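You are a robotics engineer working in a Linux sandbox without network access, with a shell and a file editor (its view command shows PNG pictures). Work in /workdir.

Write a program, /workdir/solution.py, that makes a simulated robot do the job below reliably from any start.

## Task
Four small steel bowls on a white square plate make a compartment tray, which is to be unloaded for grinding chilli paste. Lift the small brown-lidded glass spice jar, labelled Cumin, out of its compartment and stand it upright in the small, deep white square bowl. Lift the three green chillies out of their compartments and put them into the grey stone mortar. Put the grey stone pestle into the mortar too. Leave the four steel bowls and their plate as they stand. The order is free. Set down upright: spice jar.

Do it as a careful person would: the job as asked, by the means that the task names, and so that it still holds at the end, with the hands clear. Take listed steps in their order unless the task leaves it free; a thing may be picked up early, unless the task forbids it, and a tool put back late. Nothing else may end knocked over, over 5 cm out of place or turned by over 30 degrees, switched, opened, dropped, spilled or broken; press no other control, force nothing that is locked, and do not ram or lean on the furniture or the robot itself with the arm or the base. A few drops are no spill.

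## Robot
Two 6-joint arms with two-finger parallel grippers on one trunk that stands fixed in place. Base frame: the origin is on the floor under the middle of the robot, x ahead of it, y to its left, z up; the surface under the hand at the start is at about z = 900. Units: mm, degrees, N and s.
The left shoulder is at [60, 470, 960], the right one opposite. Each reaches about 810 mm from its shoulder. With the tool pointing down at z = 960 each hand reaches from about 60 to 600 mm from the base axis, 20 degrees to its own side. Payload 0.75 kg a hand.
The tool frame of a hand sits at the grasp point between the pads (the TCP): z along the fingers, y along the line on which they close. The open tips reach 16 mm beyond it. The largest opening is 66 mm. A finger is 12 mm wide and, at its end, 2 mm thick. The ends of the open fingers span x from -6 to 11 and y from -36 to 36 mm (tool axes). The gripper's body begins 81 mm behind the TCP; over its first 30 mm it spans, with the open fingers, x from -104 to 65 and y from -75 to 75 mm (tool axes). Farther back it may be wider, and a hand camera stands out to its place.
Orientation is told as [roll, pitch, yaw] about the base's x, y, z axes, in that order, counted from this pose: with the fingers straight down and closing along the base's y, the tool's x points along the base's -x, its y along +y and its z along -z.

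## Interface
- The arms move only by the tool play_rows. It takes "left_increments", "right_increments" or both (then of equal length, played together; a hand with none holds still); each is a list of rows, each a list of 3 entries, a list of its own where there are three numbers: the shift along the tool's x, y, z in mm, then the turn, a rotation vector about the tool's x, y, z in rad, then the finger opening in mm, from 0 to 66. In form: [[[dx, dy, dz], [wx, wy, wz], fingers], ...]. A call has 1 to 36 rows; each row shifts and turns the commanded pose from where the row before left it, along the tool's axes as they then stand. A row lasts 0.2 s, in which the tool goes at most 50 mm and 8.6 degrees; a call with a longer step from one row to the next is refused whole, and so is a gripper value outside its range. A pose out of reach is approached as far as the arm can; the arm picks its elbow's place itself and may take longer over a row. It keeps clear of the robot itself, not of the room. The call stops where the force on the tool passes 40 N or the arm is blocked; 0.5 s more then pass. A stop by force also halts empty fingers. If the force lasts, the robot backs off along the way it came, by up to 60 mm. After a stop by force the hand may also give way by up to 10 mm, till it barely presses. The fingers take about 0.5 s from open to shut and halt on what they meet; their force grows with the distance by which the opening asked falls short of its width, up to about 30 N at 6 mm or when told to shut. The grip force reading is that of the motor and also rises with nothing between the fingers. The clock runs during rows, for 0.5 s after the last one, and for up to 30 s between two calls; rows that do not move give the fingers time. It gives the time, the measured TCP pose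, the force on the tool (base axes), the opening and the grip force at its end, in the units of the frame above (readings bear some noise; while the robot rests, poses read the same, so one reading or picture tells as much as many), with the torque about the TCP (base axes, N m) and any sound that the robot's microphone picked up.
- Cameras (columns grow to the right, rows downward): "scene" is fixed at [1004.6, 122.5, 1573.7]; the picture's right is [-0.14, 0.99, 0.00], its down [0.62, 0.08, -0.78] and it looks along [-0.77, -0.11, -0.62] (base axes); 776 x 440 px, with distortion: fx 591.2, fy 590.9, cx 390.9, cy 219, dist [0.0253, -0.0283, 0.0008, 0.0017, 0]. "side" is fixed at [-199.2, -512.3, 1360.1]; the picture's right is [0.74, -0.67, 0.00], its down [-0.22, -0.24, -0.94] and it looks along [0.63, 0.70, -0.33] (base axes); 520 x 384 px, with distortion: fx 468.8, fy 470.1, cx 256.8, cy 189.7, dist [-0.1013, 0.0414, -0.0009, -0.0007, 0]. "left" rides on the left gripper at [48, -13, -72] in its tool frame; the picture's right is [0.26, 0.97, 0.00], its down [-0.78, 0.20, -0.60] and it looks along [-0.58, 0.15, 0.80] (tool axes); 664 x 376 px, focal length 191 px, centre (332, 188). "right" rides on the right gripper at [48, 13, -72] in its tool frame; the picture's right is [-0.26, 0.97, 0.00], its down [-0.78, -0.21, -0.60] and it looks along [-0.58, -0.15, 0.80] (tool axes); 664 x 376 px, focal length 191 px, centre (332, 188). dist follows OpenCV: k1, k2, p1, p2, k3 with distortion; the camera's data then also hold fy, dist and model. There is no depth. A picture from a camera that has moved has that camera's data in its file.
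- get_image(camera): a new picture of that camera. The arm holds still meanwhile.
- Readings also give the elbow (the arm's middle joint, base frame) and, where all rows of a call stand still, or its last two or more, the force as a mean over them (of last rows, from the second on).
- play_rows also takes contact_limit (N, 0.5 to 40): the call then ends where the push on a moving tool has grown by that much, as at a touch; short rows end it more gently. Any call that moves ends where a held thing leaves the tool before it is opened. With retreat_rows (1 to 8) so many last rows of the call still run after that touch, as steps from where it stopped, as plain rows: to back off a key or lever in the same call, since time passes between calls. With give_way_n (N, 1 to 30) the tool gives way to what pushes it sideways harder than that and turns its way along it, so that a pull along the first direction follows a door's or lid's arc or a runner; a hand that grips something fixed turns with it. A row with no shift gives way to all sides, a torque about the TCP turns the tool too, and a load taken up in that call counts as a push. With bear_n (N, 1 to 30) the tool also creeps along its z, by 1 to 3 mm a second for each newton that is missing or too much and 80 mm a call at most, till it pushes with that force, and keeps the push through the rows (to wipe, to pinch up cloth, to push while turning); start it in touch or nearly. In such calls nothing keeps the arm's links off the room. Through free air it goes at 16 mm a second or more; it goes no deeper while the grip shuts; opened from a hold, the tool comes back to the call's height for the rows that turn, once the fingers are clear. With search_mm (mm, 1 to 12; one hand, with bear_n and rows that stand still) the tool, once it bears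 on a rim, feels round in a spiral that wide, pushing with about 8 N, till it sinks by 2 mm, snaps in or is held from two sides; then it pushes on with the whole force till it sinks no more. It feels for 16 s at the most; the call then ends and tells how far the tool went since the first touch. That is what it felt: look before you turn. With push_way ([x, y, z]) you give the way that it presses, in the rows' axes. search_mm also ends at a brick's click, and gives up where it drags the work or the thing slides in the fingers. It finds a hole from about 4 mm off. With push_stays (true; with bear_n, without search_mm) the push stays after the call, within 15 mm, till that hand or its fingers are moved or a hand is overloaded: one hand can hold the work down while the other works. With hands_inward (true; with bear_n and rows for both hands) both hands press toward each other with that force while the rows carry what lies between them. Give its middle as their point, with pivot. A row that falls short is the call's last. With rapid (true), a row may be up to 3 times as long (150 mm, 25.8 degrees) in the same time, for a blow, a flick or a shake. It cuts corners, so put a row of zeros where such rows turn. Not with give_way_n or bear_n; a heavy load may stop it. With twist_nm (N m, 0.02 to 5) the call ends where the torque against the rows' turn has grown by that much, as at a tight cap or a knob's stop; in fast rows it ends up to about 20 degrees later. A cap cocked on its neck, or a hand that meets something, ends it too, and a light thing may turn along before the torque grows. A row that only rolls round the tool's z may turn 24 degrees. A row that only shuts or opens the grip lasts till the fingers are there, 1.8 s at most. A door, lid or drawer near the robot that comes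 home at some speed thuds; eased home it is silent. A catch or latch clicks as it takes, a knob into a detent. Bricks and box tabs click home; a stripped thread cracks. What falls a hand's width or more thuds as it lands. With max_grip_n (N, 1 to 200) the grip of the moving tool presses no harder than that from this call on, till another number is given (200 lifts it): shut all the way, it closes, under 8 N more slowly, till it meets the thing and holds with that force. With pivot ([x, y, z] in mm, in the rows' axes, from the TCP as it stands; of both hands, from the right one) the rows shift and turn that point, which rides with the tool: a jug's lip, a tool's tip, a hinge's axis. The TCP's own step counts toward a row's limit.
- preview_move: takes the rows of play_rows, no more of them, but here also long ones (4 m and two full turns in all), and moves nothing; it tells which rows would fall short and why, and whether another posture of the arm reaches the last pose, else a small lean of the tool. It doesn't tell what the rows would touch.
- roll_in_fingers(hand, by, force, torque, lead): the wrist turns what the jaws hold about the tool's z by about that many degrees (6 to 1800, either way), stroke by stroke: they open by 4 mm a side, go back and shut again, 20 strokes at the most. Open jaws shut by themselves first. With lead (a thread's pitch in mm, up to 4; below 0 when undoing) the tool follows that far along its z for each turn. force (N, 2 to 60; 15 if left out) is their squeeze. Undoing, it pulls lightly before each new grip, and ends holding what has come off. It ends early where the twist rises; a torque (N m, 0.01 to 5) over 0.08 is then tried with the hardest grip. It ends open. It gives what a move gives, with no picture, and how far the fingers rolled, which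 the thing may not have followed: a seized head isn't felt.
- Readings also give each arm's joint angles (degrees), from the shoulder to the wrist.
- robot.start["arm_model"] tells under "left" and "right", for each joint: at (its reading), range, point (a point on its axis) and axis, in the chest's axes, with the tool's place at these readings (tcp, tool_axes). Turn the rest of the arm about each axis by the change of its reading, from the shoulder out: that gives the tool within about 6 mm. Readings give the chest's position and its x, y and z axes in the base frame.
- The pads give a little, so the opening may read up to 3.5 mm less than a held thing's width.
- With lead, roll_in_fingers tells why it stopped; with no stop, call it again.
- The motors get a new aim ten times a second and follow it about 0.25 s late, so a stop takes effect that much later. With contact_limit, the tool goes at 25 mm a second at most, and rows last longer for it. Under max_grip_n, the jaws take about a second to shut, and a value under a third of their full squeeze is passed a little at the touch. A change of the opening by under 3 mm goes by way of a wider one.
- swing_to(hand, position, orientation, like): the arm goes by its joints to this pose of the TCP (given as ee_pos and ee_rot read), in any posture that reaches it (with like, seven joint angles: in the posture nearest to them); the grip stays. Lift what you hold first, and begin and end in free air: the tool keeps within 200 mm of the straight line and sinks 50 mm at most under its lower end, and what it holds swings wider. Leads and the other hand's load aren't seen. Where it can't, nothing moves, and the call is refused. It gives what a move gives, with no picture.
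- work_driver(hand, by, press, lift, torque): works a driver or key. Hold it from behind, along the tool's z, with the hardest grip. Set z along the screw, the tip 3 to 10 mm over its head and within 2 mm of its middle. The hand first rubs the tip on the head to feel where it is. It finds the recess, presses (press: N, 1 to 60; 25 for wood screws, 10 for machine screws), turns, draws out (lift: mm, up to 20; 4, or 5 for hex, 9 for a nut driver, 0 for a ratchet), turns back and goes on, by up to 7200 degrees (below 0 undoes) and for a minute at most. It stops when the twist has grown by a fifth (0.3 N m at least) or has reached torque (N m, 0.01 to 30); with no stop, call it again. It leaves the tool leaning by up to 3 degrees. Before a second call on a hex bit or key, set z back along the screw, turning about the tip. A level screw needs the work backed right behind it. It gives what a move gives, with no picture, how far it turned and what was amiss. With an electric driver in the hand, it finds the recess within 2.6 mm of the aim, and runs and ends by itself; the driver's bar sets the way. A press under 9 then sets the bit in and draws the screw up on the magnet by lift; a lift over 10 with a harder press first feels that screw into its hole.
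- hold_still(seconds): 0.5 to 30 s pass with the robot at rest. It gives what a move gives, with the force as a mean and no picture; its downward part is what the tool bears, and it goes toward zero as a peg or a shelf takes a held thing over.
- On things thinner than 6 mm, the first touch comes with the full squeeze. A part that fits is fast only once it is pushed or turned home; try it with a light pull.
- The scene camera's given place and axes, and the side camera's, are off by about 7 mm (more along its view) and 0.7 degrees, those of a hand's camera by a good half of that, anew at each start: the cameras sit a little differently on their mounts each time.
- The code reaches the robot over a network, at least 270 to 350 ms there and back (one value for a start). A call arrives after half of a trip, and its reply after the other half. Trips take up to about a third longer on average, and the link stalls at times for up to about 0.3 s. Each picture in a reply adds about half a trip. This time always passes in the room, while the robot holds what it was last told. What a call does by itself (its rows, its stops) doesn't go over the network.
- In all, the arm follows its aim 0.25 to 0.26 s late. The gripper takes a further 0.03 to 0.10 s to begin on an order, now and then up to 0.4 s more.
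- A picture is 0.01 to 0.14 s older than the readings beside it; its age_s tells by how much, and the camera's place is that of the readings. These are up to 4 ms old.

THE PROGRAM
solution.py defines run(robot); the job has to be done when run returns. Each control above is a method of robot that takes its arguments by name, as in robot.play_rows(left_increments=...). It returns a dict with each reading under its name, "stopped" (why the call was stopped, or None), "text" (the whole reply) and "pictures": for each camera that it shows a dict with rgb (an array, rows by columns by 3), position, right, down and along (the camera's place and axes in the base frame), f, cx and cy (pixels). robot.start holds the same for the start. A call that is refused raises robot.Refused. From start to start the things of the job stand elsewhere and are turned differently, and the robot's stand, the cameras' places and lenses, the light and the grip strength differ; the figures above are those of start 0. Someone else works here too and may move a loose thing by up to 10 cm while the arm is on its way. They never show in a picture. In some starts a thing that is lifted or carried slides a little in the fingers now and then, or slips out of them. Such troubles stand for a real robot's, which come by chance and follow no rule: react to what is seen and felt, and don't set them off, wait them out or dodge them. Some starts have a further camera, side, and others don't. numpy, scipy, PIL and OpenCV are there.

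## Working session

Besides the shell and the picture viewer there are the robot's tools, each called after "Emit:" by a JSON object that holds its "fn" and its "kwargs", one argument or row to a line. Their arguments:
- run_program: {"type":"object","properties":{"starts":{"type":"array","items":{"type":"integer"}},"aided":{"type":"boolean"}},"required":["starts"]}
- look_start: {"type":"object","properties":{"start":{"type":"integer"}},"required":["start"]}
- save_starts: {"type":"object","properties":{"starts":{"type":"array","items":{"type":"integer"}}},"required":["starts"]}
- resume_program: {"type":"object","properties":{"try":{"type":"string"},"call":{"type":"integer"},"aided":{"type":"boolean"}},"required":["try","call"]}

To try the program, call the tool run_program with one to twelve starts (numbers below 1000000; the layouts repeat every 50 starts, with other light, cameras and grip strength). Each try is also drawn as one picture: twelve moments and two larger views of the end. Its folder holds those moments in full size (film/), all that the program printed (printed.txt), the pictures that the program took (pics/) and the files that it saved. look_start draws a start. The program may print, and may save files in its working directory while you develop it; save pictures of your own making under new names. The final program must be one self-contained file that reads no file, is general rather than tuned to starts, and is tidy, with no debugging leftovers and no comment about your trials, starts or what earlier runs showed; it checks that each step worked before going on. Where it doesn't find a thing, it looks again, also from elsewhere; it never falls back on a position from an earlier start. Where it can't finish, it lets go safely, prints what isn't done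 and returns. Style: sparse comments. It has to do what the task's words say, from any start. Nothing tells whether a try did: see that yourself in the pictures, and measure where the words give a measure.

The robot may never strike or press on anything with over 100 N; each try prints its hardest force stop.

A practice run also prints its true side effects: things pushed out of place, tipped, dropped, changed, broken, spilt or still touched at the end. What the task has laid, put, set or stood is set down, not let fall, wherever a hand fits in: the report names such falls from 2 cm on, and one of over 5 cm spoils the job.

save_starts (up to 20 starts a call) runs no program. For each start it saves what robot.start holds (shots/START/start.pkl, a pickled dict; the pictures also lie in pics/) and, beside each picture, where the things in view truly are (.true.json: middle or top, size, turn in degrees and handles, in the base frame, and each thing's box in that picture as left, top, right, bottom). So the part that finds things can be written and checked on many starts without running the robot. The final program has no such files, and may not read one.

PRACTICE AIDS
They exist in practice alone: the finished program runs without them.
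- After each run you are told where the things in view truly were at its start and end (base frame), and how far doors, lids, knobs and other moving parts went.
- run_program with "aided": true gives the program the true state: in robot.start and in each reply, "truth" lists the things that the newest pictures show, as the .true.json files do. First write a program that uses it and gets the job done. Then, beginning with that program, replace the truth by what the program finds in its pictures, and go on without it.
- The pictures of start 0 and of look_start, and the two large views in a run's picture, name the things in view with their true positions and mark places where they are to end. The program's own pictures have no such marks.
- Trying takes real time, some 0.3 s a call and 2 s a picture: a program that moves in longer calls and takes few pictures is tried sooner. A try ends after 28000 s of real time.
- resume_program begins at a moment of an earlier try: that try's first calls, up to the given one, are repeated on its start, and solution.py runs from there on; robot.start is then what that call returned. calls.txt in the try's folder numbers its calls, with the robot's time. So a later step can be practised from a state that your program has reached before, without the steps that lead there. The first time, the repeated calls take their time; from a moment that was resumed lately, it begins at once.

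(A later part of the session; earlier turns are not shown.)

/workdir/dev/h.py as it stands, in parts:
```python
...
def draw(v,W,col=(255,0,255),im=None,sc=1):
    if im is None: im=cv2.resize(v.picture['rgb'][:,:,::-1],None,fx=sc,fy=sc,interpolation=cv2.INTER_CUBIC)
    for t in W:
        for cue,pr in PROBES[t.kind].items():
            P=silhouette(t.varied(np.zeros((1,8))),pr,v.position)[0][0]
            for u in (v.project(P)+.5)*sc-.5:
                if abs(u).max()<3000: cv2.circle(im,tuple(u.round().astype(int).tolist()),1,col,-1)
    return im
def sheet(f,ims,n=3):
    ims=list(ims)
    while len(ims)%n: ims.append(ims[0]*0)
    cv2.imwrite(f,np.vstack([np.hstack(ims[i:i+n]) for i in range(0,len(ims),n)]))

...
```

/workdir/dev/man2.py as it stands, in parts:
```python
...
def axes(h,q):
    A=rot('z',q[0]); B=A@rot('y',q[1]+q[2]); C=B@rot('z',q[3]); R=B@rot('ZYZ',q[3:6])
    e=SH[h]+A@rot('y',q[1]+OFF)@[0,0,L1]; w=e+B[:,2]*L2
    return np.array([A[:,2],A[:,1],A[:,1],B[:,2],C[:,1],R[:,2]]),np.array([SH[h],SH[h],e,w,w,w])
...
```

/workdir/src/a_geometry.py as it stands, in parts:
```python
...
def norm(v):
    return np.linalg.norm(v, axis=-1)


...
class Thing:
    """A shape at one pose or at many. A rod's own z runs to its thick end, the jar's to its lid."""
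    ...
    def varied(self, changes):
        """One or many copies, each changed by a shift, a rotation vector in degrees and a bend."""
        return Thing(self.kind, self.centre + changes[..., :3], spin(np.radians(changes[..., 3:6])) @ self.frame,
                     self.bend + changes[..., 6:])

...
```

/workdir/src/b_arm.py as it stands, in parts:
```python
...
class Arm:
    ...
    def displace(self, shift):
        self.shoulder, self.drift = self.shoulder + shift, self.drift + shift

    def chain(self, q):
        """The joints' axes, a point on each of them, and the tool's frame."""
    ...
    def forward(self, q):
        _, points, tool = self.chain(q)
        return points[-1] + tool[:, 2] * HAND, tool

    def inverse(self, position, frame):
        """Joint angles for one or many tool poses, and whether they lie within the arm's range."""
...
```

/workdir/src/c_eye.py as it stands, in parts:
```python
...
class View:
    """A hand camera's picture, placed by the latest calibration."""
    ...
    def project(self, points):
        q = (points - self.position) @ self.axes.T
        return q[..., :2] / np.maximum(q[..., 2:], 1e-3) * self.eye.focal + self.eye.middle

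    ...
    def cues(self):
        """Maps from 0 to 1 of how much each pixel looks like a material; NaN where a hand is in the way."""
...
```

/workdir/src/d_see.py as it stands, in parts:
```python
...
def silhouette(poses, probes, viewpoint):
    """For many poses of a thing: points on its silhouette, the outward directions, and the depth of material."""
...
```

View /workdir/runs/008_start0/film.png

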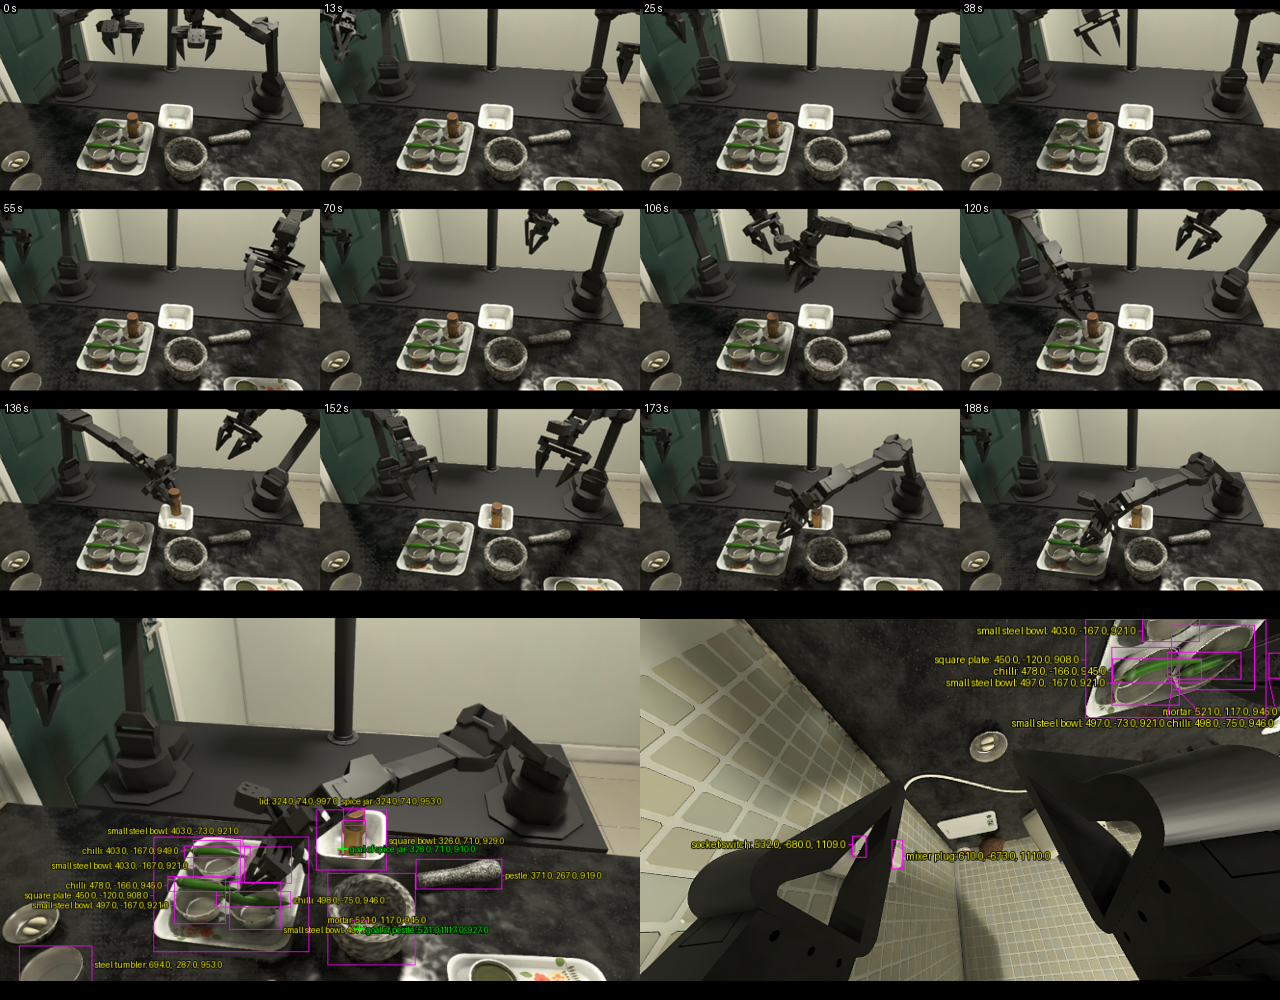

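```bash
cd /workdir && tail -8 runs/008_start0/calls.txt | cut -c1-600; ls runs/008_start0 runs/008_start0/film; cat runs/008_start1/log.txt | cut -c1-170
```

```text
68 172.9 s get_image
69 176.2 s play_rows
70 176.6 s get_image
71 179.9 s play_rows
72 182.5 s play_rows
73 184.2 s play_rows
74 186.1 s play_rows
75 187.7 s play_rows
runs/008_start0:
calls.txt
film
film.png
log.pkl
log.txt
pics
printed.txt
solution.py

runs/008_start0/film:
00_0s.png
01_13s.png
02_25s.png
03_38s.png
04_55s.png
05_70s.png
06_106s.png
07_120s.png
08_136s.png
09_152s.png
10_173s.png
11_188s.png
  77   find bowl 0.7s 
         0.59 bowl(306,94,900) err[-4,0,0] 
         0.23 bowl(652,276,900) err[342,182,0]
  77   find mortar 0.3s 
         0.46 mortar(504,60,900) err[0,1,0] 
         0.09 mortar(737,-79,900) err[233,-138,0]
  77   find pestle 0.9s 
         0.54 pestle(378,275,921) az59 el-1 err[-4,4,2] y61 t0 z900-939 
         0.29 pestle(673,-533,917) az-134 el-2 err[291,-804,-2] y61 t0 z900-939
  77   find jar 1.0s 
         0.47 jar(400,-124,957) az-32 el86 err[-3,-1,0] y-90 t0 z907-1007 
         0.23 jar(216,198,887) az46 el67 err[-187,321,-70] y-90 t0 z907-1007
  77 right [ 0.5 -0.3  0.3 -1.1 -0.7  1.4] [-3.4  0.5 -1.5]
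  77 left [-0.5  0.8 -1.1  1.9  2.1 -0.9] [ 3.3 -0.5 -1. ]
  77   find bowl 0.3s 
         0.73 bowl(310,94,900) err[0,0,0] 
         0.25 bowl(654,275,900) err[344,181,0]
  77   find mortar 0.3s 
         0.48 mortar(504,61,900) err[0,2,0] 
         0.09 mortar(737,-75,900) err[233,-134,0]
  77   find jar 1.1s 
         0.50 jar(401,-122,955) az-77 el88 err[-2,1,-2] y-90 t0 z907-1007 
         0.22 jar(217,195,879) az45 el67 err[-186,318,-78] y-90 t0 z907-1007
  77   find chilli 2.1s 
         0.62 chilli(497,-137,946) az87 el-8 err[0,-14,-3] y-90 t1 z938-961 
         0.34 chilli(396,-223,964) az100 el32 err[-7,-6,15] y-90 t0 z939-959
  77   inside chilli 1.2s
  77   find pestle 0.8s 
         0.55 pestle(381,274,920) az60 el2 err[-1,3,1] y61 t0 z900-939 
         0.29 pestle(675,-524,917) az-133 el-2 err[293,-795,-2] y61 t0 z900-939
  77   inside pestle 0.4s 
         0.15 pestle(473,25,990) az23 el-33 err[91,-246,71] y61 t0 z900-939
  77 STOCK missing ['chilli'] loose ['jar', 'chilli', 'chilli', 'pestle'] placed []
 145   find bowl 1.0s 
         0.77 bowl(310,94,900) err[0,0,0] 
         0.17 bowl(652,274,900) err[342,180,0]
 145   find mortar 0.4s 
         0.49 mortar(503,61,900) err[-1,2,0]
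 145   find jar 1.9s 
         0.57 jar(402,-123,956) az-118 el88 err[-1,0,-1] y-90 t0 z907-1007 
         0.12 jar(228,205,914) az54 el62 err[-175,328,-43] y-90 t0 z907-1007
 145   find chilli 3.0s 
         0.57 chilli(497,-145,947) az87 el-8 err[0,-22,-2] y-90 t1 z938-961 
         0.31 chilli(396,-220,966) az101 el32 err[-7,-3,17] y-90 t0 z939-959
 145   inside chilli 2.1s
 145   find pestle 1.4s 
         0.58 pestle(382,275,921) az60 el1 err[0,4,2] y61 t0 z900-939 
         0.31 pestle(712,-518,919) az-123 el-2 err[330,-789,0] y61 t0 z900-939
 145   inside pestle 0.8s 
         0.16 pestle(486,17,991) az73 el-46 err[104,-254,72] y61 t0 z900-939 
         0.09 pestle(470,56,994) az-33 el-39 err[88,-215,75] y61 t0 z900-939
 145 STOCK missing ['chilli'] loose ['jar', 'chilli', 'chilli', 'pestle'] placed []
 145 PICK jar(402,-123,956) az-118 el88 err[-1,0,-1] y-90 t0 z907-1007
 145     plan right 8.7 12 [ 42.   8. 104.  14.  35. -22.] 0.0s
 145     plan left 5.6 12 [-60.  40.  57.   0.  37.   2.] 0.0s
 173     inspect v31 0.73 jar(406,-129,958) az122 el77 err[3,-6,1] y-90 t0 z907-1007 0.85/1.0 0.87/1.0
 173     plan right 7.3 12 [ 45.   5. 111.  -0.  22. -17.] 0.0s
 173     plan left 5.8 12 [-60.  37.  69.   0.  16.   1.] 0.0s
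 192     pick v32 0.61 jar(409,-133,958) az117 el86 err[6,-10,1] y-90 t0 z907-1007 0.38/1.0 0.44/1.0 0.82/1.0
 196       move pick miss [-2.   0.6 -4.1] g 65.9
 196     pick v33 0.48 jar(408,-132,960) az-30 el87 err[5,-9,3] y-90 t0 z907-1007 0.31/1.0 0.33/1.0 0.64/1.0
 200       move pick miss [-0.4  0.1 -0.9] g 65.9
 201     grip 0.0 -> 39.3 [ 408.4 -130.1  975. ]
 204       move pick miss [  1.8  -1.3 -20.5] g 39.3
 204     check_load v34 0.39 jar(412,-137,1014) az102 el79 err[6,-13,6] y-90 t1 z957-1058 0.51/0.7
 204     place [-57.  -2. 123.  -0.  16.   0.] [307.8  97.9 965.8] jar(309,94,953) az18 el85
 217     check_load v35 0.37 jar(314,89,1057) az108 el81 err[13,-21,6] y-86 t14 z995-1107 0.45/0.7 0.00/0.0
 217     stands_still v35 0.00 bowl(310,94,900) err[0,0,0] 0.00/0.0
 234   find bowl 0.2s 
         0.59 bowl(310,94,900) err[0,0,0] 
         0.13 bowl(646,229,900) err[336,135,0]
 234     place [-57.  -1. 115.   0.  31.  -0.] [304.4 101.1 967.9] jar(309,94,953) az22 el87
 242     check_load v40 0.39 jar(312,91,1046) az-53 el77 err[17,-24,5] y-88 t24 z984-1099 0.53/0.8 -0.35/0.4
 242     stands_still v40 0.40 bowl(309,93,900) err[-1,-1,0] 0.75/0.9
 242     place [-57.  -4. 125.   1.  15.  -1.] [300.2 105.4 961.9] jar(309,94,953) az-13 el88
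 247       move deliver miss [-0.3  0.1 -0.3] g 39.3
 250       move set_down miss [ 1.8 -0.8 11.4] g 39.3
 250   release at [301.9 104.6 973.3]
 253     grip 53.3 -> 52.8 [301.9 104.7 973.3]
 256       move release miss [-1.4 -0.4  2.1] g 52.8
 256 PICK chilli(497,-145,947) az87 el-8 err[0,-22,-2] y-90 t1 z938-961
 256     plan right 16.8 -10 [ 31.  32.  65.  13.  75. 120.] 0.6s
 271     inspect v43 0.66 chilli(494,-127,946) az-89 el4 err[-3,-4,-3] y-90 t1 z938-961 0.87/1.0 0.71/1.0
 271     plan right 49.8 5 [ 44.  44.  44. -18.  93. -46.] 0.2s
 278     pick v44 0.66 chilli(494,-126,946) az-89 el3 err[-3,-3,-3] y-90 t1 z938-961 0.86/1.0 0.69/1.0 0.72/0.8
 281       move pick miss [-0.7  0.1  4.4] g 36.2
 281     pick v45 0.63 chilli(495,-127,943) az-89 el4 err[-2,-4,-6] y-90 t1 z938-961 0.80/1.0 0.72/1.0 0.67/0.9
 283       move pick miss [-0.5  1.9 -2.1] g 36.2
 285       move settle miss [-0.5  0.1 -3.8] g 36.2
 287       move settle miss [0.1 0.3 4.6] g 36.2
 289       move settle miss [ 0.5 -0.1 -4.7] g 36.2
 291     grip 0.0 -> 14.1 [ 494.1 -128.3  948.7]
 293       move pick miss [-0.1 -1.  -1.4] g 14.1
 293     check_load v46 0.48 chilli(494,-125,1011) az-87 el-3 err[1,1,-12] y-90 t8 z1006-1039 0.58/0.6
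 293     place [50. 48. 41. -0. 43.  0.] [514.4  73.7 989.7] chilli(523,84,989) az-126 el-59
 298     check_load v47 0.38 chilli(521,81,1083) az-133 el-51 err[8,14,-4] y-133 t68 z1025-1149 0.65/0.7 -0.51/0.5
 298     stands_still v47 0.31 mortar(506,60,900) err[2,1,0] 0.57/1.0
 298     place [50. 42. 54.  0. 29. -0.] [511.9  69.6 987.2] chilli(524,85,988) az-133 el-50
 301       move deliver miss [-0.1 -0.2 -1.1] g 14.1
 305       move set_down miss [-0.2 -0.1  2.6] g 14.1
 305   release at [511.7  69.5 989.7]
 307     grip 28.1 -> 28.1 [511.7  69.4 989.2]
 311       move release miss [ 0.8  0.1 -8.1] g 28.1
 311 PICK chilli(396,-220,966) az101 el32 err[-7,-3,17] y-90 t1 z939-959
 311     plan right 22.2 -20 [ 16.  10. 105.  43.  68.  76.] 0.6s
 325     inspect v50 0.39 chilli(399,-232,959) az-86 el-53 err[-4,-15,10] y-90 t1 z939-959 -0.26/1.0 0.86/1.0
 325     plan right 15.9 -20 [ 29.   1. 107.  18.  53. -64.] 0.6s
 325     plan left 23.6 -20 [-64.  55.  39.  -0.  20. -23.] 0.2s
 333     pick v51 0.37 chilli(400,-228,952) az-81 el-58 err[-3,-11,3] y-90 t1 z939-959 -0.29/1.0 0.84/1.0 0.37/1.0
 337       move pick miss [-0.4 -0.1  0.1] g 32.1
 337     pick v52 0.29 chilli(403,-225,944) az-76 el-57 err[0,-8,-5] y-90 t1 z939-959 -0.33/1.0 0.54/1.0 0.35/1.0
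 339       move pick miss [-0.3 -0.6 -0.9] g 32.1
 342     grip 0.0 -> 12.3 [ 398.5 -214.3  964.7]
 345       move pick miss [-1.4  0.5 -2.6] g 12.3
 345     check_load v53 0.42 chilli(405,-229,997) az-7 el-74 err[4,-13,-22] y-93 t8 z1008-1031 0.59/0.7
 345     place [50. 33. 61.  0. 40. -0.] [ 479.4   31.8 1018.3] chilli(484,30,977) az29 el-66
 351     check_load v54 0.42 chilli(488,35,1075) az43 el-28 err[11,10,-30] y-126 t34 z1063-1147 0.75/1.0 -0.50/0.6
 351     stands_still v54 0.32 mortar(507,58,900) err[3,-1,0] 0.58/1.0
 351     place [ 50.  40.  42.   1.  74. 153.] [ 452.7    3.  1009. ] chilli(466,40,976) az60 el-74
 364       move deliver miss [-1.3  0.8 -1.6] g 12.2
 367       move set_down miss [-0.5  0.6  2.2] g 12.2
 367   release at [ 452.2    3.6 1011.2]
 370     grip 26.2 -> 26.2 [ 451.4    2.3 1008.4]
 373       move release miss [ 0.5  0.4 -3.9] g 26.2
 373 PICK pestle(382,275,921) az60 el1 err[0,4,2] y61 t0 z900-939
 373     plan left 4.3 -30 [-40.  10. 105.   6.  68.  77.] 0.7s
 390     inspect v57 0.71 pestle(382,273,923) az61 el3 err[0,2,4] y61 t0 z900-939 0.87/1.0 0.84/1.0
 390     plan left 5.4 -30 [-43.  11. 104.  13.  69.  71.] 0.7s
 394     pick v58 0.74 pestle(383,273,923) az61 el2 err[1,2,4] y61 t0 z900-939 0.87/1.0 0.82/1.0 0.80/0.8
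 397       move pick miss [-0.4 -0.8  0.4] g 51.9
 397     pick v59 0.72 pestle(383,273,922) az60 el2 err[1,2,3] y61 t0 z900-939 0.87/1.0 0.82/1.0 0.75/0.7
 400       move pick miss [0.3 0.2 0.8] g 51.9
 401     grip 0.0 -> 26.2 [367.4 245.4 922.7]
 404       move pick miss [-0.4  2.6 -7.2] g 26.2
 404     check_load v60 0.54 pestle(378,271,960) az62 el-41 err[1,1,0] y63 t41 z896-1025 0.72/0.8
 404     place [-44.  39.  39.  -0.  74.  -0.] [ 510.8   34.9 1037.4] pestle(508,37,1001) az140 el-82
 411     check_load v61 0.29 pestle(498,44,1095) az5 el-87 err[-2,1,-4] y46 t90 z1023-1174 0.42/0.8 0.13/0.5
 411     stands_still v61 0.26 mortar(503,64,900) err[-1,5,0] 0.46/1.0
 411     place [-44.  40.  38.  -0.  74.  -0.] [ 512.7   35.3 1037.8] pestle(510,37,1001) az123 el-83
 414       move deliver miss [-0.5 -2.  -1.8] g 26.2
 417       move set_down miss [-0.8  1.6 -4.3] g 26.2
 417   release at [ 511.9   36.9 1033.4]
 419     grip 40.2 -> 40.6 [ 513.1   35.5 1032.4]
 421       move release miss [ 1.5 -0.3 -4.4] g 40.6
 476   find bowl 0.7s 
         0.71 bowl(303,101,900) err[-1,0,0] 
         0.25 bowl(654,281,900) err[350,180,0]
 476   find mortar 0.3s 
         0.40 mortar(504,61,900) err[0,2,0] 
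         0.11 mortar(450,-147,900) err[-54,-206,0]
 476   find jar 1.0s 
         0.49 jar(290,118,952) az-46 el75 err[-3,1,-3] y-87 t13 z900-1011 
         0.18 jar(226,-208,905) az-45 el67 err[-67,-325,-50] y-87 t13 z900-1011
 476   find chilli 3.1s 
         0.57 chilli(395,-22,910) az-125 el13 err[2,-4,0] y-124 t90 z891-928 
         0.36 chilli(481,-229,941) az-81 el-10 err[0,-12,-5] y-92 t121 z931-961 
         0.29 chilli(534,90,961) az-13 el-25 err[24,-4,-15] y-165 t60 z917-1034 
         0.28 chilli(510,96,975) az-169 el-49 err[0,2,-1] y-165 t60 z917-1034
 476   inside chilli 1.2s 
         0.31 chilli(530,93,975) az-98 el-74 err[20,-1,-1] y-165 t60 z917-1034 
         0.26 chilli(501,98,983) az-37 el-54 err[-9,4,7] y-165 t60 z917-1034
 476   find pestle 0.8s 
         0.29 pestle(672,-527,917) az-134 el-2 err[152,-574,-66] y157 t65 z912-1055 
         0.27 pestle(445,-71,917) az-177 el-1 err[-75,-118,-66] y157 t65 z912-1055
 476   inside pestle 0.4s 
         0.30 pestle(516,43,985) az158 el-41 err[-4,-4,2] y157 t65 z912-1055
 476 STOCK missing [] loose ['chilli', 'chilli'] placed ['jar', 'chilli', 'pestle']
 476 PICK chilli(395,-22,910) az-125 el13 err[2,-4,0] y-124 t90 z891-928
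 476     plan right 61.0 -10 [51. 49. 39.  6. 90. -2.] 0.5s
 476     plan left 89.1 -10 [ -55.   50.   38.   -0.   86. -111.] 0.4s
 499     inspect v76 0.66 chilli(396,-20,898) az50 el-39 err[3,-2,-12] y-124 t90 z891-928 0.80/1.0 0.80/1.0
 499     plan left 20.9 -20 [-53.  48.  42. -13.  81.  74.] 0.2s
 513     pick v77 0.48 chilli(394,-21,897) az49 el-44 err[1,-3,-13] y-124 t90 z891-928 0.81/1.0 0.72/1.0 0.41/0.8
 516       move pick miss [ 0.6 -1.7 -3.7] g 32.3
 516     pick v78 0.40 chilli(396,-19,895) az49 el-44 err[3,-1,-15] y-124 t90 z891-928 0.81/1.0 0.73/1.0 0.25/0.9
 519       move pick miss [0.1 0.6 0.4] g 32.3
 521     grip 0.0 -> 12.5 [386.2 -29.3 917.5]
 523       move pick miss [  0.9  -0.2 -12.5] g 12.4
 523     check_load v79 0.24 chilli(401,-23,946) az36 el-51 err[7,-3,-21] y-125 t86 z946-988 0.31/0.7
 523     place [-41.  24.  77.   0.  36.  -9.] [ 524.8   72.6 1013.2] chilli(523,71,987) az163 el-73
 540     check_load v80 0.16 chilli(525,68,1081) az151 el-73 err[9,-2,-11] y-27 t101 z1047-1138 0.26/0.6 -0.50/0.5
 540     stands_still v80 0.22 mortar(503,63,900) err[-1,4,0] 0.40/1.0
 540     place [-41.  24.  77.   0.  36.  -9.] [ 524.8   72.6 1013.2] chilli(523,71,987) az163 el-73
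 544       move deliver miss [-1.5 -0.9 -0.3] g 12.4
 548       move set_down miss [-0.8  1.7  2.5] g 12.4
 548   release at [ 524.    74.3 1015.8]
 550     grip 26.4 -> 27.0 [ 523.9   74.4 1015.3]
 553       move release miss [0.3 1.6 1.3] g 27.0
 553 PICK chilli(481,-229,941) az-81 el-10 err[0,-12,-5] y-92 t122 z931-961
 553     plan right 13.2 -20 [ 32.  28.  71.  -0.  79. -67.] 0.5s
 568     inspect v83 0.32 chilli(475,-232,944) az-91 el0 err[-6,-15,-2] y-92 t122 z931-961 0.36/1.0 0.41/1.0
 568     plan right 14.5 -20 [ 34.  34.  61.  -6.  91. -54.] 0.5s
 572     pick v84 0.28 chilli(474,-237,945) az-92 el1 err[-7,-20,-1] y-92 t122 z931-961 0.33/1.0 0.34/1.0 0.29/1.0
 575       move pick miss [ 0.3 -0.5  0.3] g 31.4
 575     pick v85 0.29 chilli(474,-237,945) az-91 el1 err[-7,-20,-1] y-92 t122 z931-961 0.33/1.0 0.34/1.0 0.36/0.9
 578       move pick miss [ 0.1  0.8 -1.6] g 31.4
 580     grip 0.0 -> 12.8 [ 474.2 -213.7  948.6]
 583       move pick miss [-1.1 -1.1 -2.5] g 12.8
 583     check_load v86 0.00 chilli(473,-238,1016) az-90 el2 err[-3,-20,0] y-88 t163 z1004-1029 -0.43/0.6
 583     place [52. 39. 63. -0. 10. -7.] [ 493.4   94.6 1017.7] chilli(495,91,995) az-100 el-72
 589     check_load v87 0.17 chilli(491,90,1084) az-103 el-66 err[-7,-7,-21] y-87 t105 z1043-1168 0.16/0.5 -0.39/0.4
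 589     stands_still v87 0.21 mortar(510,58,900) err[6,-1,0] 0.40/1.0
 589     place [52. 39. 63. -0. 10. -7.] [ 493.4   94.6 1017.7] chilli(495,91,995) az-100 el-72
 592       move deliver miss [-0.6  1.1  0.6] g 12.7
 596       move set_down miss [0.3 1.  7.2] g 11.2
 596   release at [ 493.7   95.6 1024.9]
 598     grip 25.2 -> 25.5 [ 493.7   95.8 1025.1]
 602       move release miss [  1.7   1.7 -11. ] g 25.5
 656   find bowl 0.7s 
         0.69 bowl(304,101,900) err[0,0,0] 
         0.23 bowl(654,276,900) err[350,175,0]
 656   find mortar 0.3s 
         0.35 mortar(504,61,900) err[0,2,0] 
         0.11 mortar(453,-148,900) err[-51,-207,0]
 656   find jar 0.9s 
         0.50 jar(291,118,952) az-44 el76 err[-2,1,-3] y-87 t13 z900-1011 
         0.15 jar(231,217,929) az48 el64 err[-62,100,-26] y-87 t13 z900-1011
 656   find chilli 2.0s 
         0.39 chilli(553,121,982) az-10 el-42 err[29,10,-13] y-141 t21 z978-1012 
         0.35 chilli(575,109,956) az-68 el-41 err[51,-2,-39] y-141 t21 z978-1012 
         0.29 chilli(547,58,985) az-32 el-49 err[28,-11,9] y-21 t99 z941-1012 
         0.14 chilli(532,120,985) az-120 el19 err[8,9,-10] y-141 t21 z978-1012
 656   inside chilli 1.1s 
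         0.30 chilli(520,111,1002) az-83 el-42 err[-4,0,7] y-141 t21 z978-1012 
         0.19 chilli(494,88,971) az-28 el-50 err[-17,-5,-4] y-166 t59 z916-1034
 656   find pestle 0.8s 
         0.28 pestle(675,-524,918) az-134 el-2 err[155,-571,-65] y157 t65 z912-1055 
         0.26 pestle(447,-71,918) az-177 el-1 err[-73,-118,-65] y157 t65 z912-1055
 656   inside pestle 0.4s 
         0.26 pestle(526,48,983) az146 el-47 err[6,1,0] y157 t65 z912-1055
 656 STOCK missing [] loose ['chilli', 'chilli'] placed ['jar', 'chilli', 'pestle']
 656 PICK chilli(553,121,982) az-10 el-42 err[29,10,-13] y-141 t21 z978-1012
 656     plan left 43.0 -20 [-27.  33.  60. -30.  68. 136.] 0.8s
 679     inspect v102 0.34 chilli(549,110,978) az-24 el-44 err[25,-1,-17] y-141 t21 z978-1012 0.84/1.0 -0.39/1.0
 679     plan left 65.9 -20 [-28.  36.  54. -28.  74. 145.] 0.3s
 683     pick v103 0.14 chilli(549,109,978) az-24 el-43 err[25,-2,-17] y-141 t21 z978-1012 0.84/1.0 -0.38/1.0 -0.27/1.0
 683 SETBACK the chilli has moved
 683   release at [ 532.9  160.8 1063.5]
 685     grip 45.8 -> 45.9 [ 532.9  161.5 1061.1]
 688       move release miss [ 2.5  0.2 -0.5] g 45.9
 743   find bowl 0.7s 
         0.71 bowl(304,101,900) err[0,0,0] 
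         0.24 bowl(654,280,900) err[350,179,0]
 743   find mortar 0.3s 
         0.35 mortar(504,61,900) err[0,2,0] 
         0.12 mortar(453,-148,900) err[-51,-207,0]
 743   find jar 0.9s 
         0.51 jar(291,118,952) az-45 el76 err[-2,1,-3] y-87 t13 z900-1011 
         0.18 jar(225,-203,901) az-43 el67 err[-68,-320,-54] y-87 t13 z900-1011
 743   find chilli 2.2s 
         0.39 chilli(552,121,983) az-13 el-43 err[28,10,-12] y-141 t21 z978-1012 
         0.36 chilli(564,111,965) az-65 el-42 err[40,0,-30] y-141 t21 z978-1012 
         0.30 chilli(553,55,975) az144 el48 err[34,-14,-1] y-21 t99 z941-1012 
         0.15 chilli(528,116,989) az-120 el19 err[4,5,-6] y-141 t21 z978-1012
 743   inside chilli 1.1s 
         0.30 chilli(518,111,1003) az-83 el-42 err[-6,0,8] y-141 t21 z978-1012 
         0.18 chilli(495,90,972) az-28 el-51 err[-16,-3,-3] y-166 t59 z916-1034
 743   find pestle 0.8s 
         0.29 pestle(448,-70,917) az-176 el1 err[-72,-117,-66] y157 t65 z912-1055 
         0.29 pestle(675,-524,917) az-134 el-2 err[155,-571,-66] y157 t65 z912-1055
 743   inside pestle 0.4s 
         0.27 pestle(522,48,983) az150 el-44 err[2,1,0] y157 t65 z912-1055
 743 STOCK missing [] loose ['chilli', 'chilli', 'pestle'] placed ['jar', 'chilli']
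 743 PICK chilli(552,121,983) az-13 el-43 err[28,10,-12] y-141 t21 z978-1012
 743     plan left 33.3 -20 [-27.  32.  61. -30.  68. 137.] 0.3s
 765     inspect v117 0.34 chilli(550,110,979) az-22 el-42 err[26,-1,-16] y-141 t21 z978-1012 0.83/1.0 -0.40/1.0
 765     plan left 58.1 -20 [-28.  33.  60. -30.  68. 145.] 0.3s
 770     pick v118 0.15 chilli(551,110,979) az-27 el-43 err[27,-1,-16] y-141 t21 z978-1012 0.87/1.0 -0.41/1.0 -0.30/1.0
 770 SETBACK the chilli has moved
 770   release at [ 527.9  164.5 1062.1]
 772     grip 46.1 -> 46.3 [ 528.2  164.6 1059.1]
 775       move release miss [ 1.9 -0.9 -4.1] g 46.3
 830   find bowl 0.7s 
         0.70 bowl(304,101,900) err[0,0,0] 
         0.25 bowl(655,280,900) err[351,179,0]
 830   find mortar 0.3s 
         0.35 mortar(504,61,900) err[0,2,0] 
         0.11 mortar(452,-148,900) err[-52,-207,0]
 830   find jar 1.0s 
         0.50 jar(291,118,952) az-45 el75 err[-2,1,-3] y-87 t13 z900-1011 
         0.15 jar(228,-209,910) az-46 el65 err[-65,-326,-45] y-87 t13 z900-1011
 830   find chilli 2.1s 
         0.40 chilli(556,126,983) az-12 el-43 err[32,15,-12] y-141 t21 z978-1012 
         0.35 chilli(569,111,962) az-64 el-42 err[45,0,-33] y-141 t21 z978-1012 
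         0.26 chilli(548,57,987) az-33 el-37 err[29,-12,11] y-21 t99 z941-1012 
         0.12 chilli(532,122,985) az-116 el46 err[8,11,-10] y-141 t21 z978-1012
 830   inside chilli 1.2s 
         0.30 chilli(521,114,1002) az-79 el-42 err[-3,3,7] y-141 t21 z978-1012 
         0.17 chilli(495,90,971) az-28 el-50 err[-16,-3,-4] y-166 t59 z916-1034
 830   find pestle 0.8s 
         0.29 pestle(674,-525,917) az-134 el-1 err[154,-572,-66] y157 t65 z912-1055 
         0.26 pestle(445,-71,918) az-177 el-1 err[-75,-118,-65] y157 t65 z912-1055
 830   inside pestle 0.4s 
         0.27 pestle(523,48,982) az148 el-43 err[3,1,-1] y157 t65 z912-1055
 830 STOCK missing [] loose ['chilli', 'chilli', 'pestle'] placed ['jar', 'chilli']
 830 PICK chilli(556,126,983) az-12 el-43 err[32,15,-12] y-141 t21 z978-1012
 830     plan left 30.4 -20 [-24.  37.  52. -35.  77. 138.] 0.9s
 853     inspect v132 0.32 chilli(555,105,971) az-13 el-40 err[31,-6,-24] y-141 t21 z978-1012 0.79/1.0 -0.28/1.0
 853 SETBACK no hand can take the chilli as it lies
 866 END cpu 66
```

```bash
cd /workdir && cat >> dev/h.py <<'EOF'

def load(name):
    d=sorted(glob.glob(f'/workdir/runs/*{name}'))[-1] if '_' not in str(name) else f'/workdir/runs/{name}'
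    L=pickle.load(open(d+'/log.pkl','rb'))
    rb=types.SimpleNamespace(start=L['start']); A={h:Arm(rb,h) for h in('right','left')}; E={h:Eye(A[h]) for h in A}
    for h,e in L['eyes'].items():
        A[h].offset=e.pop('offset'); A[h].displace(e.pop('drift')); E[h].__dict__.update(e)
    V=[]
    for x in L['views']:
        v=View.__new__(View); v.__dict__.update(x); v.eye=E[x['h']]; V.append(v)
    return A,E,V,L
def th(s): return Thing(*s)
def crop(v,c,r=90,size=300,cue=None,W=(),col=(255,0,255),W2=()):
    c=np.array(c,float); u=v.project(c); h=r*v.eye.focal/max((c-v.position)@v.axes[2],30); s=size/2/h
    M=np.array([[s,0,size/2-s*u[0]],[0,s,size/2-s*u[1]]])
    im=v.picture['rgb'][:,:,::-1]
    if cue:
        q=v.cues[cue]; im=np.repeat((np.nan_to_num(q)*255).astype(np.uint8)[...,None],3,2); im[np.isnan(q)]=(90,0,0)
    im=cv2.warpAffine(np.ascontiguousarray(im),M,(size,size),flags=cv2.INTER_LINEAR)
    for WW,cc in((W,col),(W2,(0,255,255))):
      for t in WW:
        for cue,pr in PROBES[t.kind].items():
            for p in v.project(silhouette(t.varied(np.zeros((1,8))),pr,v.position)[0][0]):
                p=M@np.r_[p,1]
                if abs(p).max()<3000: cv2.circle(im,tuple(p.round().astype(int).tolist()),1,cc,-1)
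    cv2.putText(im,str(v.id)+v.h[0],(3,14),0,.5,(0,255,255),1)
    return im
EOF
cat > dev/c.py <<'EOF'
# c.py RUN x,y,z r cue|- ids...
from h import *
A,E,V,L=load(sys.argv[1]); c=eval(sys.argv[2]); r=float(sys.argv[3]); cue=sys.argv[4]
ims=[]
for i in sys.argv[5:]:
    v=V[int(i)]; ims.append(crop(v,c,r,240))
    if cue!='-': ims.append(crop(v,c,r,240,cue))
sheet('/workdir/dev/g1.png',ims,min(6,len(ims)))
EOF
export OMP_NUM_THREADS=1 OPENBLAS_NUM_THREADS=1; python3 dev/c.py 008_start1 450,-170,949 140 green 3 4 5 6 7 8 12 13 14 15 16 17
```

```text
(no output)
```

View /workdir/dev/g1.png

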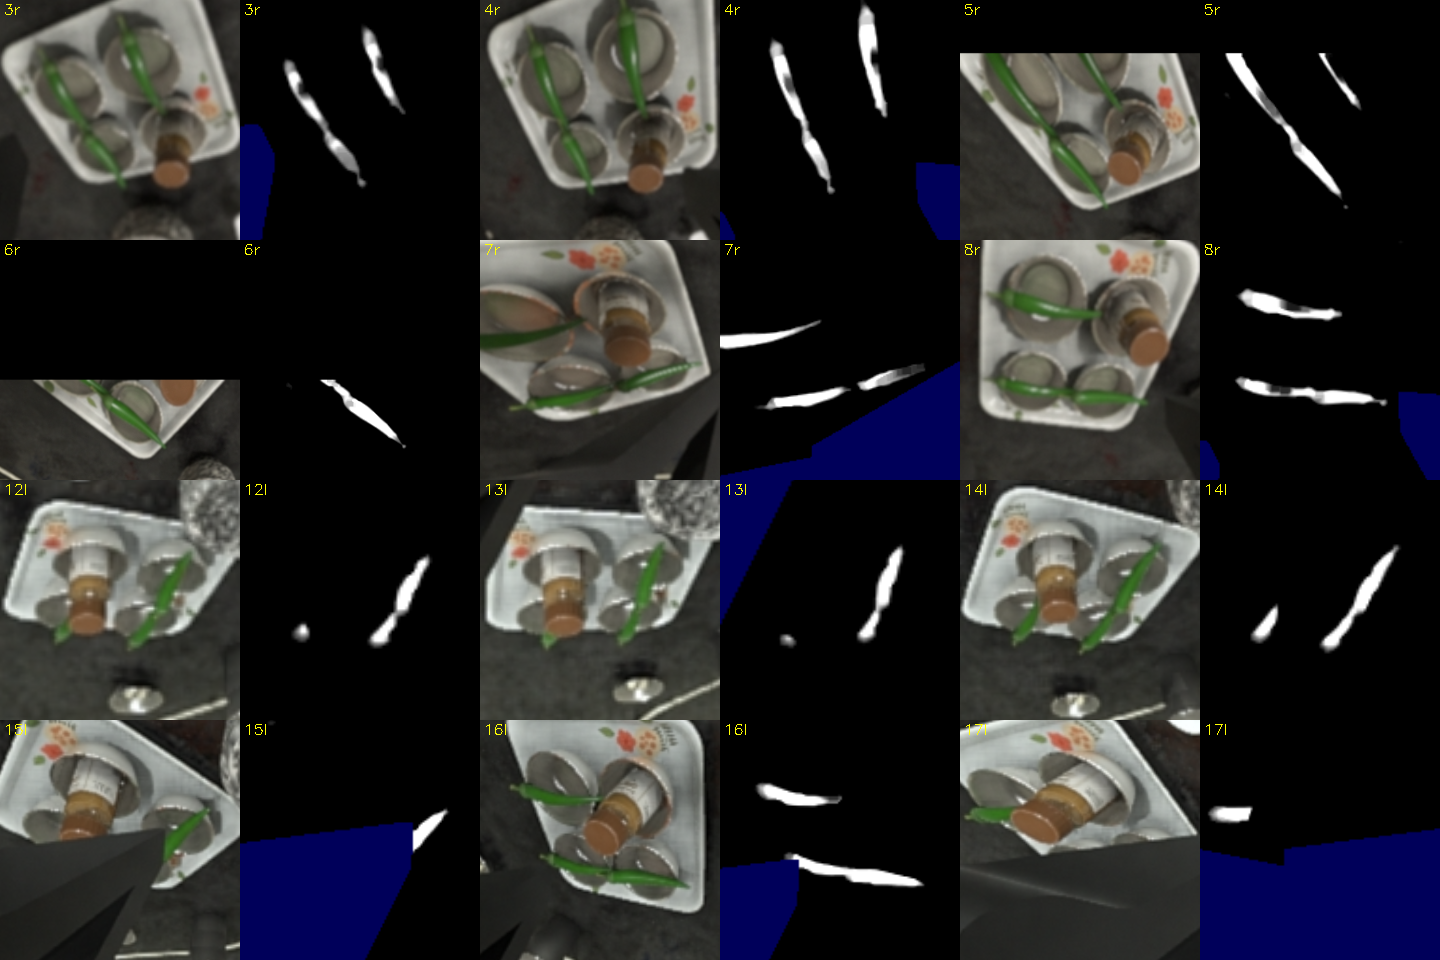

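```bash
cd /workdir && cat > dev/e.py <<'EOF'
# e.py RUN ids... : full pictures with the event fits drawn and the masks
from h import *
A,E,V,L=load(sys.argv[1]); ims=[]
for i in map(int,sys.argv[2:]):
    v=V[i]; W=[th(e['out']) for e in L['events'] if i in e['views'][-2:] and 'out' in e][:2]
    im=draw(v,W); m=np.isnan(v.cues['green']).astype(np.uint8); im[cv2.morphologyEx(m,cv2.MORPH_GRADIENT,np.ones((2,2)))>0]=(255,120,0)
    cv2.putText(im,str(v.id)+v.h[0],(3,14),0,.5,(0,255,255),1); ims.append(im)
sheet('/workdir/dev/g1.png',ims,2)
EOF
export OMP_NUM_THREADS=1 OPENBLAS_NUM_THREADS=1; python3 dev/e.py 008_start1 33 34 35 40 47 48
```

```text
(no output)
```

View /workdir/dev/g1.png

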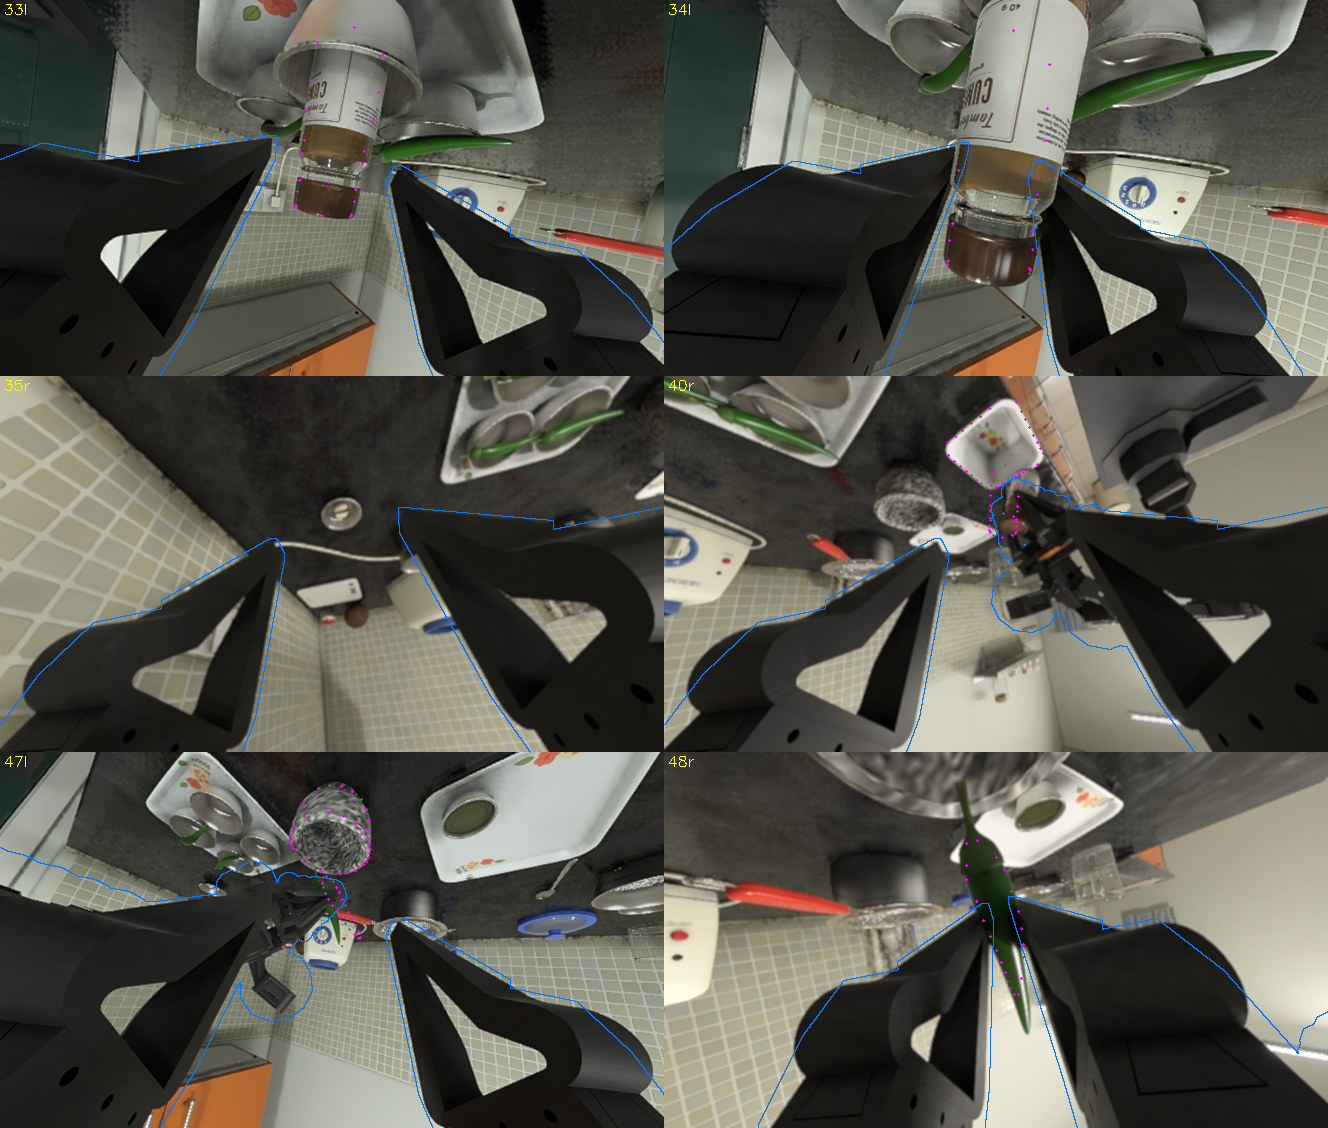

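```bash
cd /workdir && cat > dev/m1.py <<'EOF'
from h import *
import itertools
W=1500;H=260
rows=[]
for name in sys.argv[1:]:
    A,E,V,L=load(name)
    for h,a in A.items():
        a.displace(-a.drift)
        M=[m for m in L['moves'] if m['h']==h]
        R=np.array([a.inverse(*m['cmd'])[0]-a.inverse(*m['read'])[0] for m in M]); Q=np.array([m['rq'] for m in M]); P=np.array([m['play'] for m in M])
        lever=np.array([norm((a.forward(q)[0]-a.shoulder)[:2]) for q in Q])
        X=[lever,np.array([norm((a.chain(q)[1][2]-a.shoulder)[:2])*np.sign(q[1]+11)+.5*norm((a.chain(q)[1][3]-a.chain(q)[1][2])[:2]) for q in Q]),np.sin(np.radians(Q[:,1]+Q[:,2]))+.25*np.sin(np.radians(Q[:,1]+Q[:,2]+Q[:,4])),Q[:,3],np.sin(np.radians(Q[:,1]+Q[:,2]+Q[:,4])),Q[:,5]]
        ims=[]
        for j in range(6):
            im=np.full((H,250,3),255,np.uint8); x=X[j]
            for k in(-2,-1,0,1,2): cv2.line(im,(0,int(H/2-k*55)),(250,int(H/2-k*55)),(200,200,200) if k else (0,0,0))
            for xi,r,p in zip(x,R[:,j],P[:,j]): cv2.circle(im,(int(10+230*(xi-x.min())/(np.ptp(x)+1e-9)),int(H/2-r*55)),2,(0,0,255) if p>.9 else (255,0,0) if p<-.9 else (0,160,0),-1)
            cv2.putText(im,'%s j%d %.1f..%.1f'%(h,j,x.min(),x.max()),(3,14),0,.45,(0,0,0),1); im[:,0]=0; im[0]=0; ims.append(im)
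        rows.append(np.hstack(ims))
cv2.imwrite('/workdir/dev/g1.png',np.vstack(rows))
EOF
export OMP_NUM_THREADS=1 OPENBLAS_NUM_THREADS=1; python3 dev/m1.py 008_start1 008_start0
```

```text
(no output)
```

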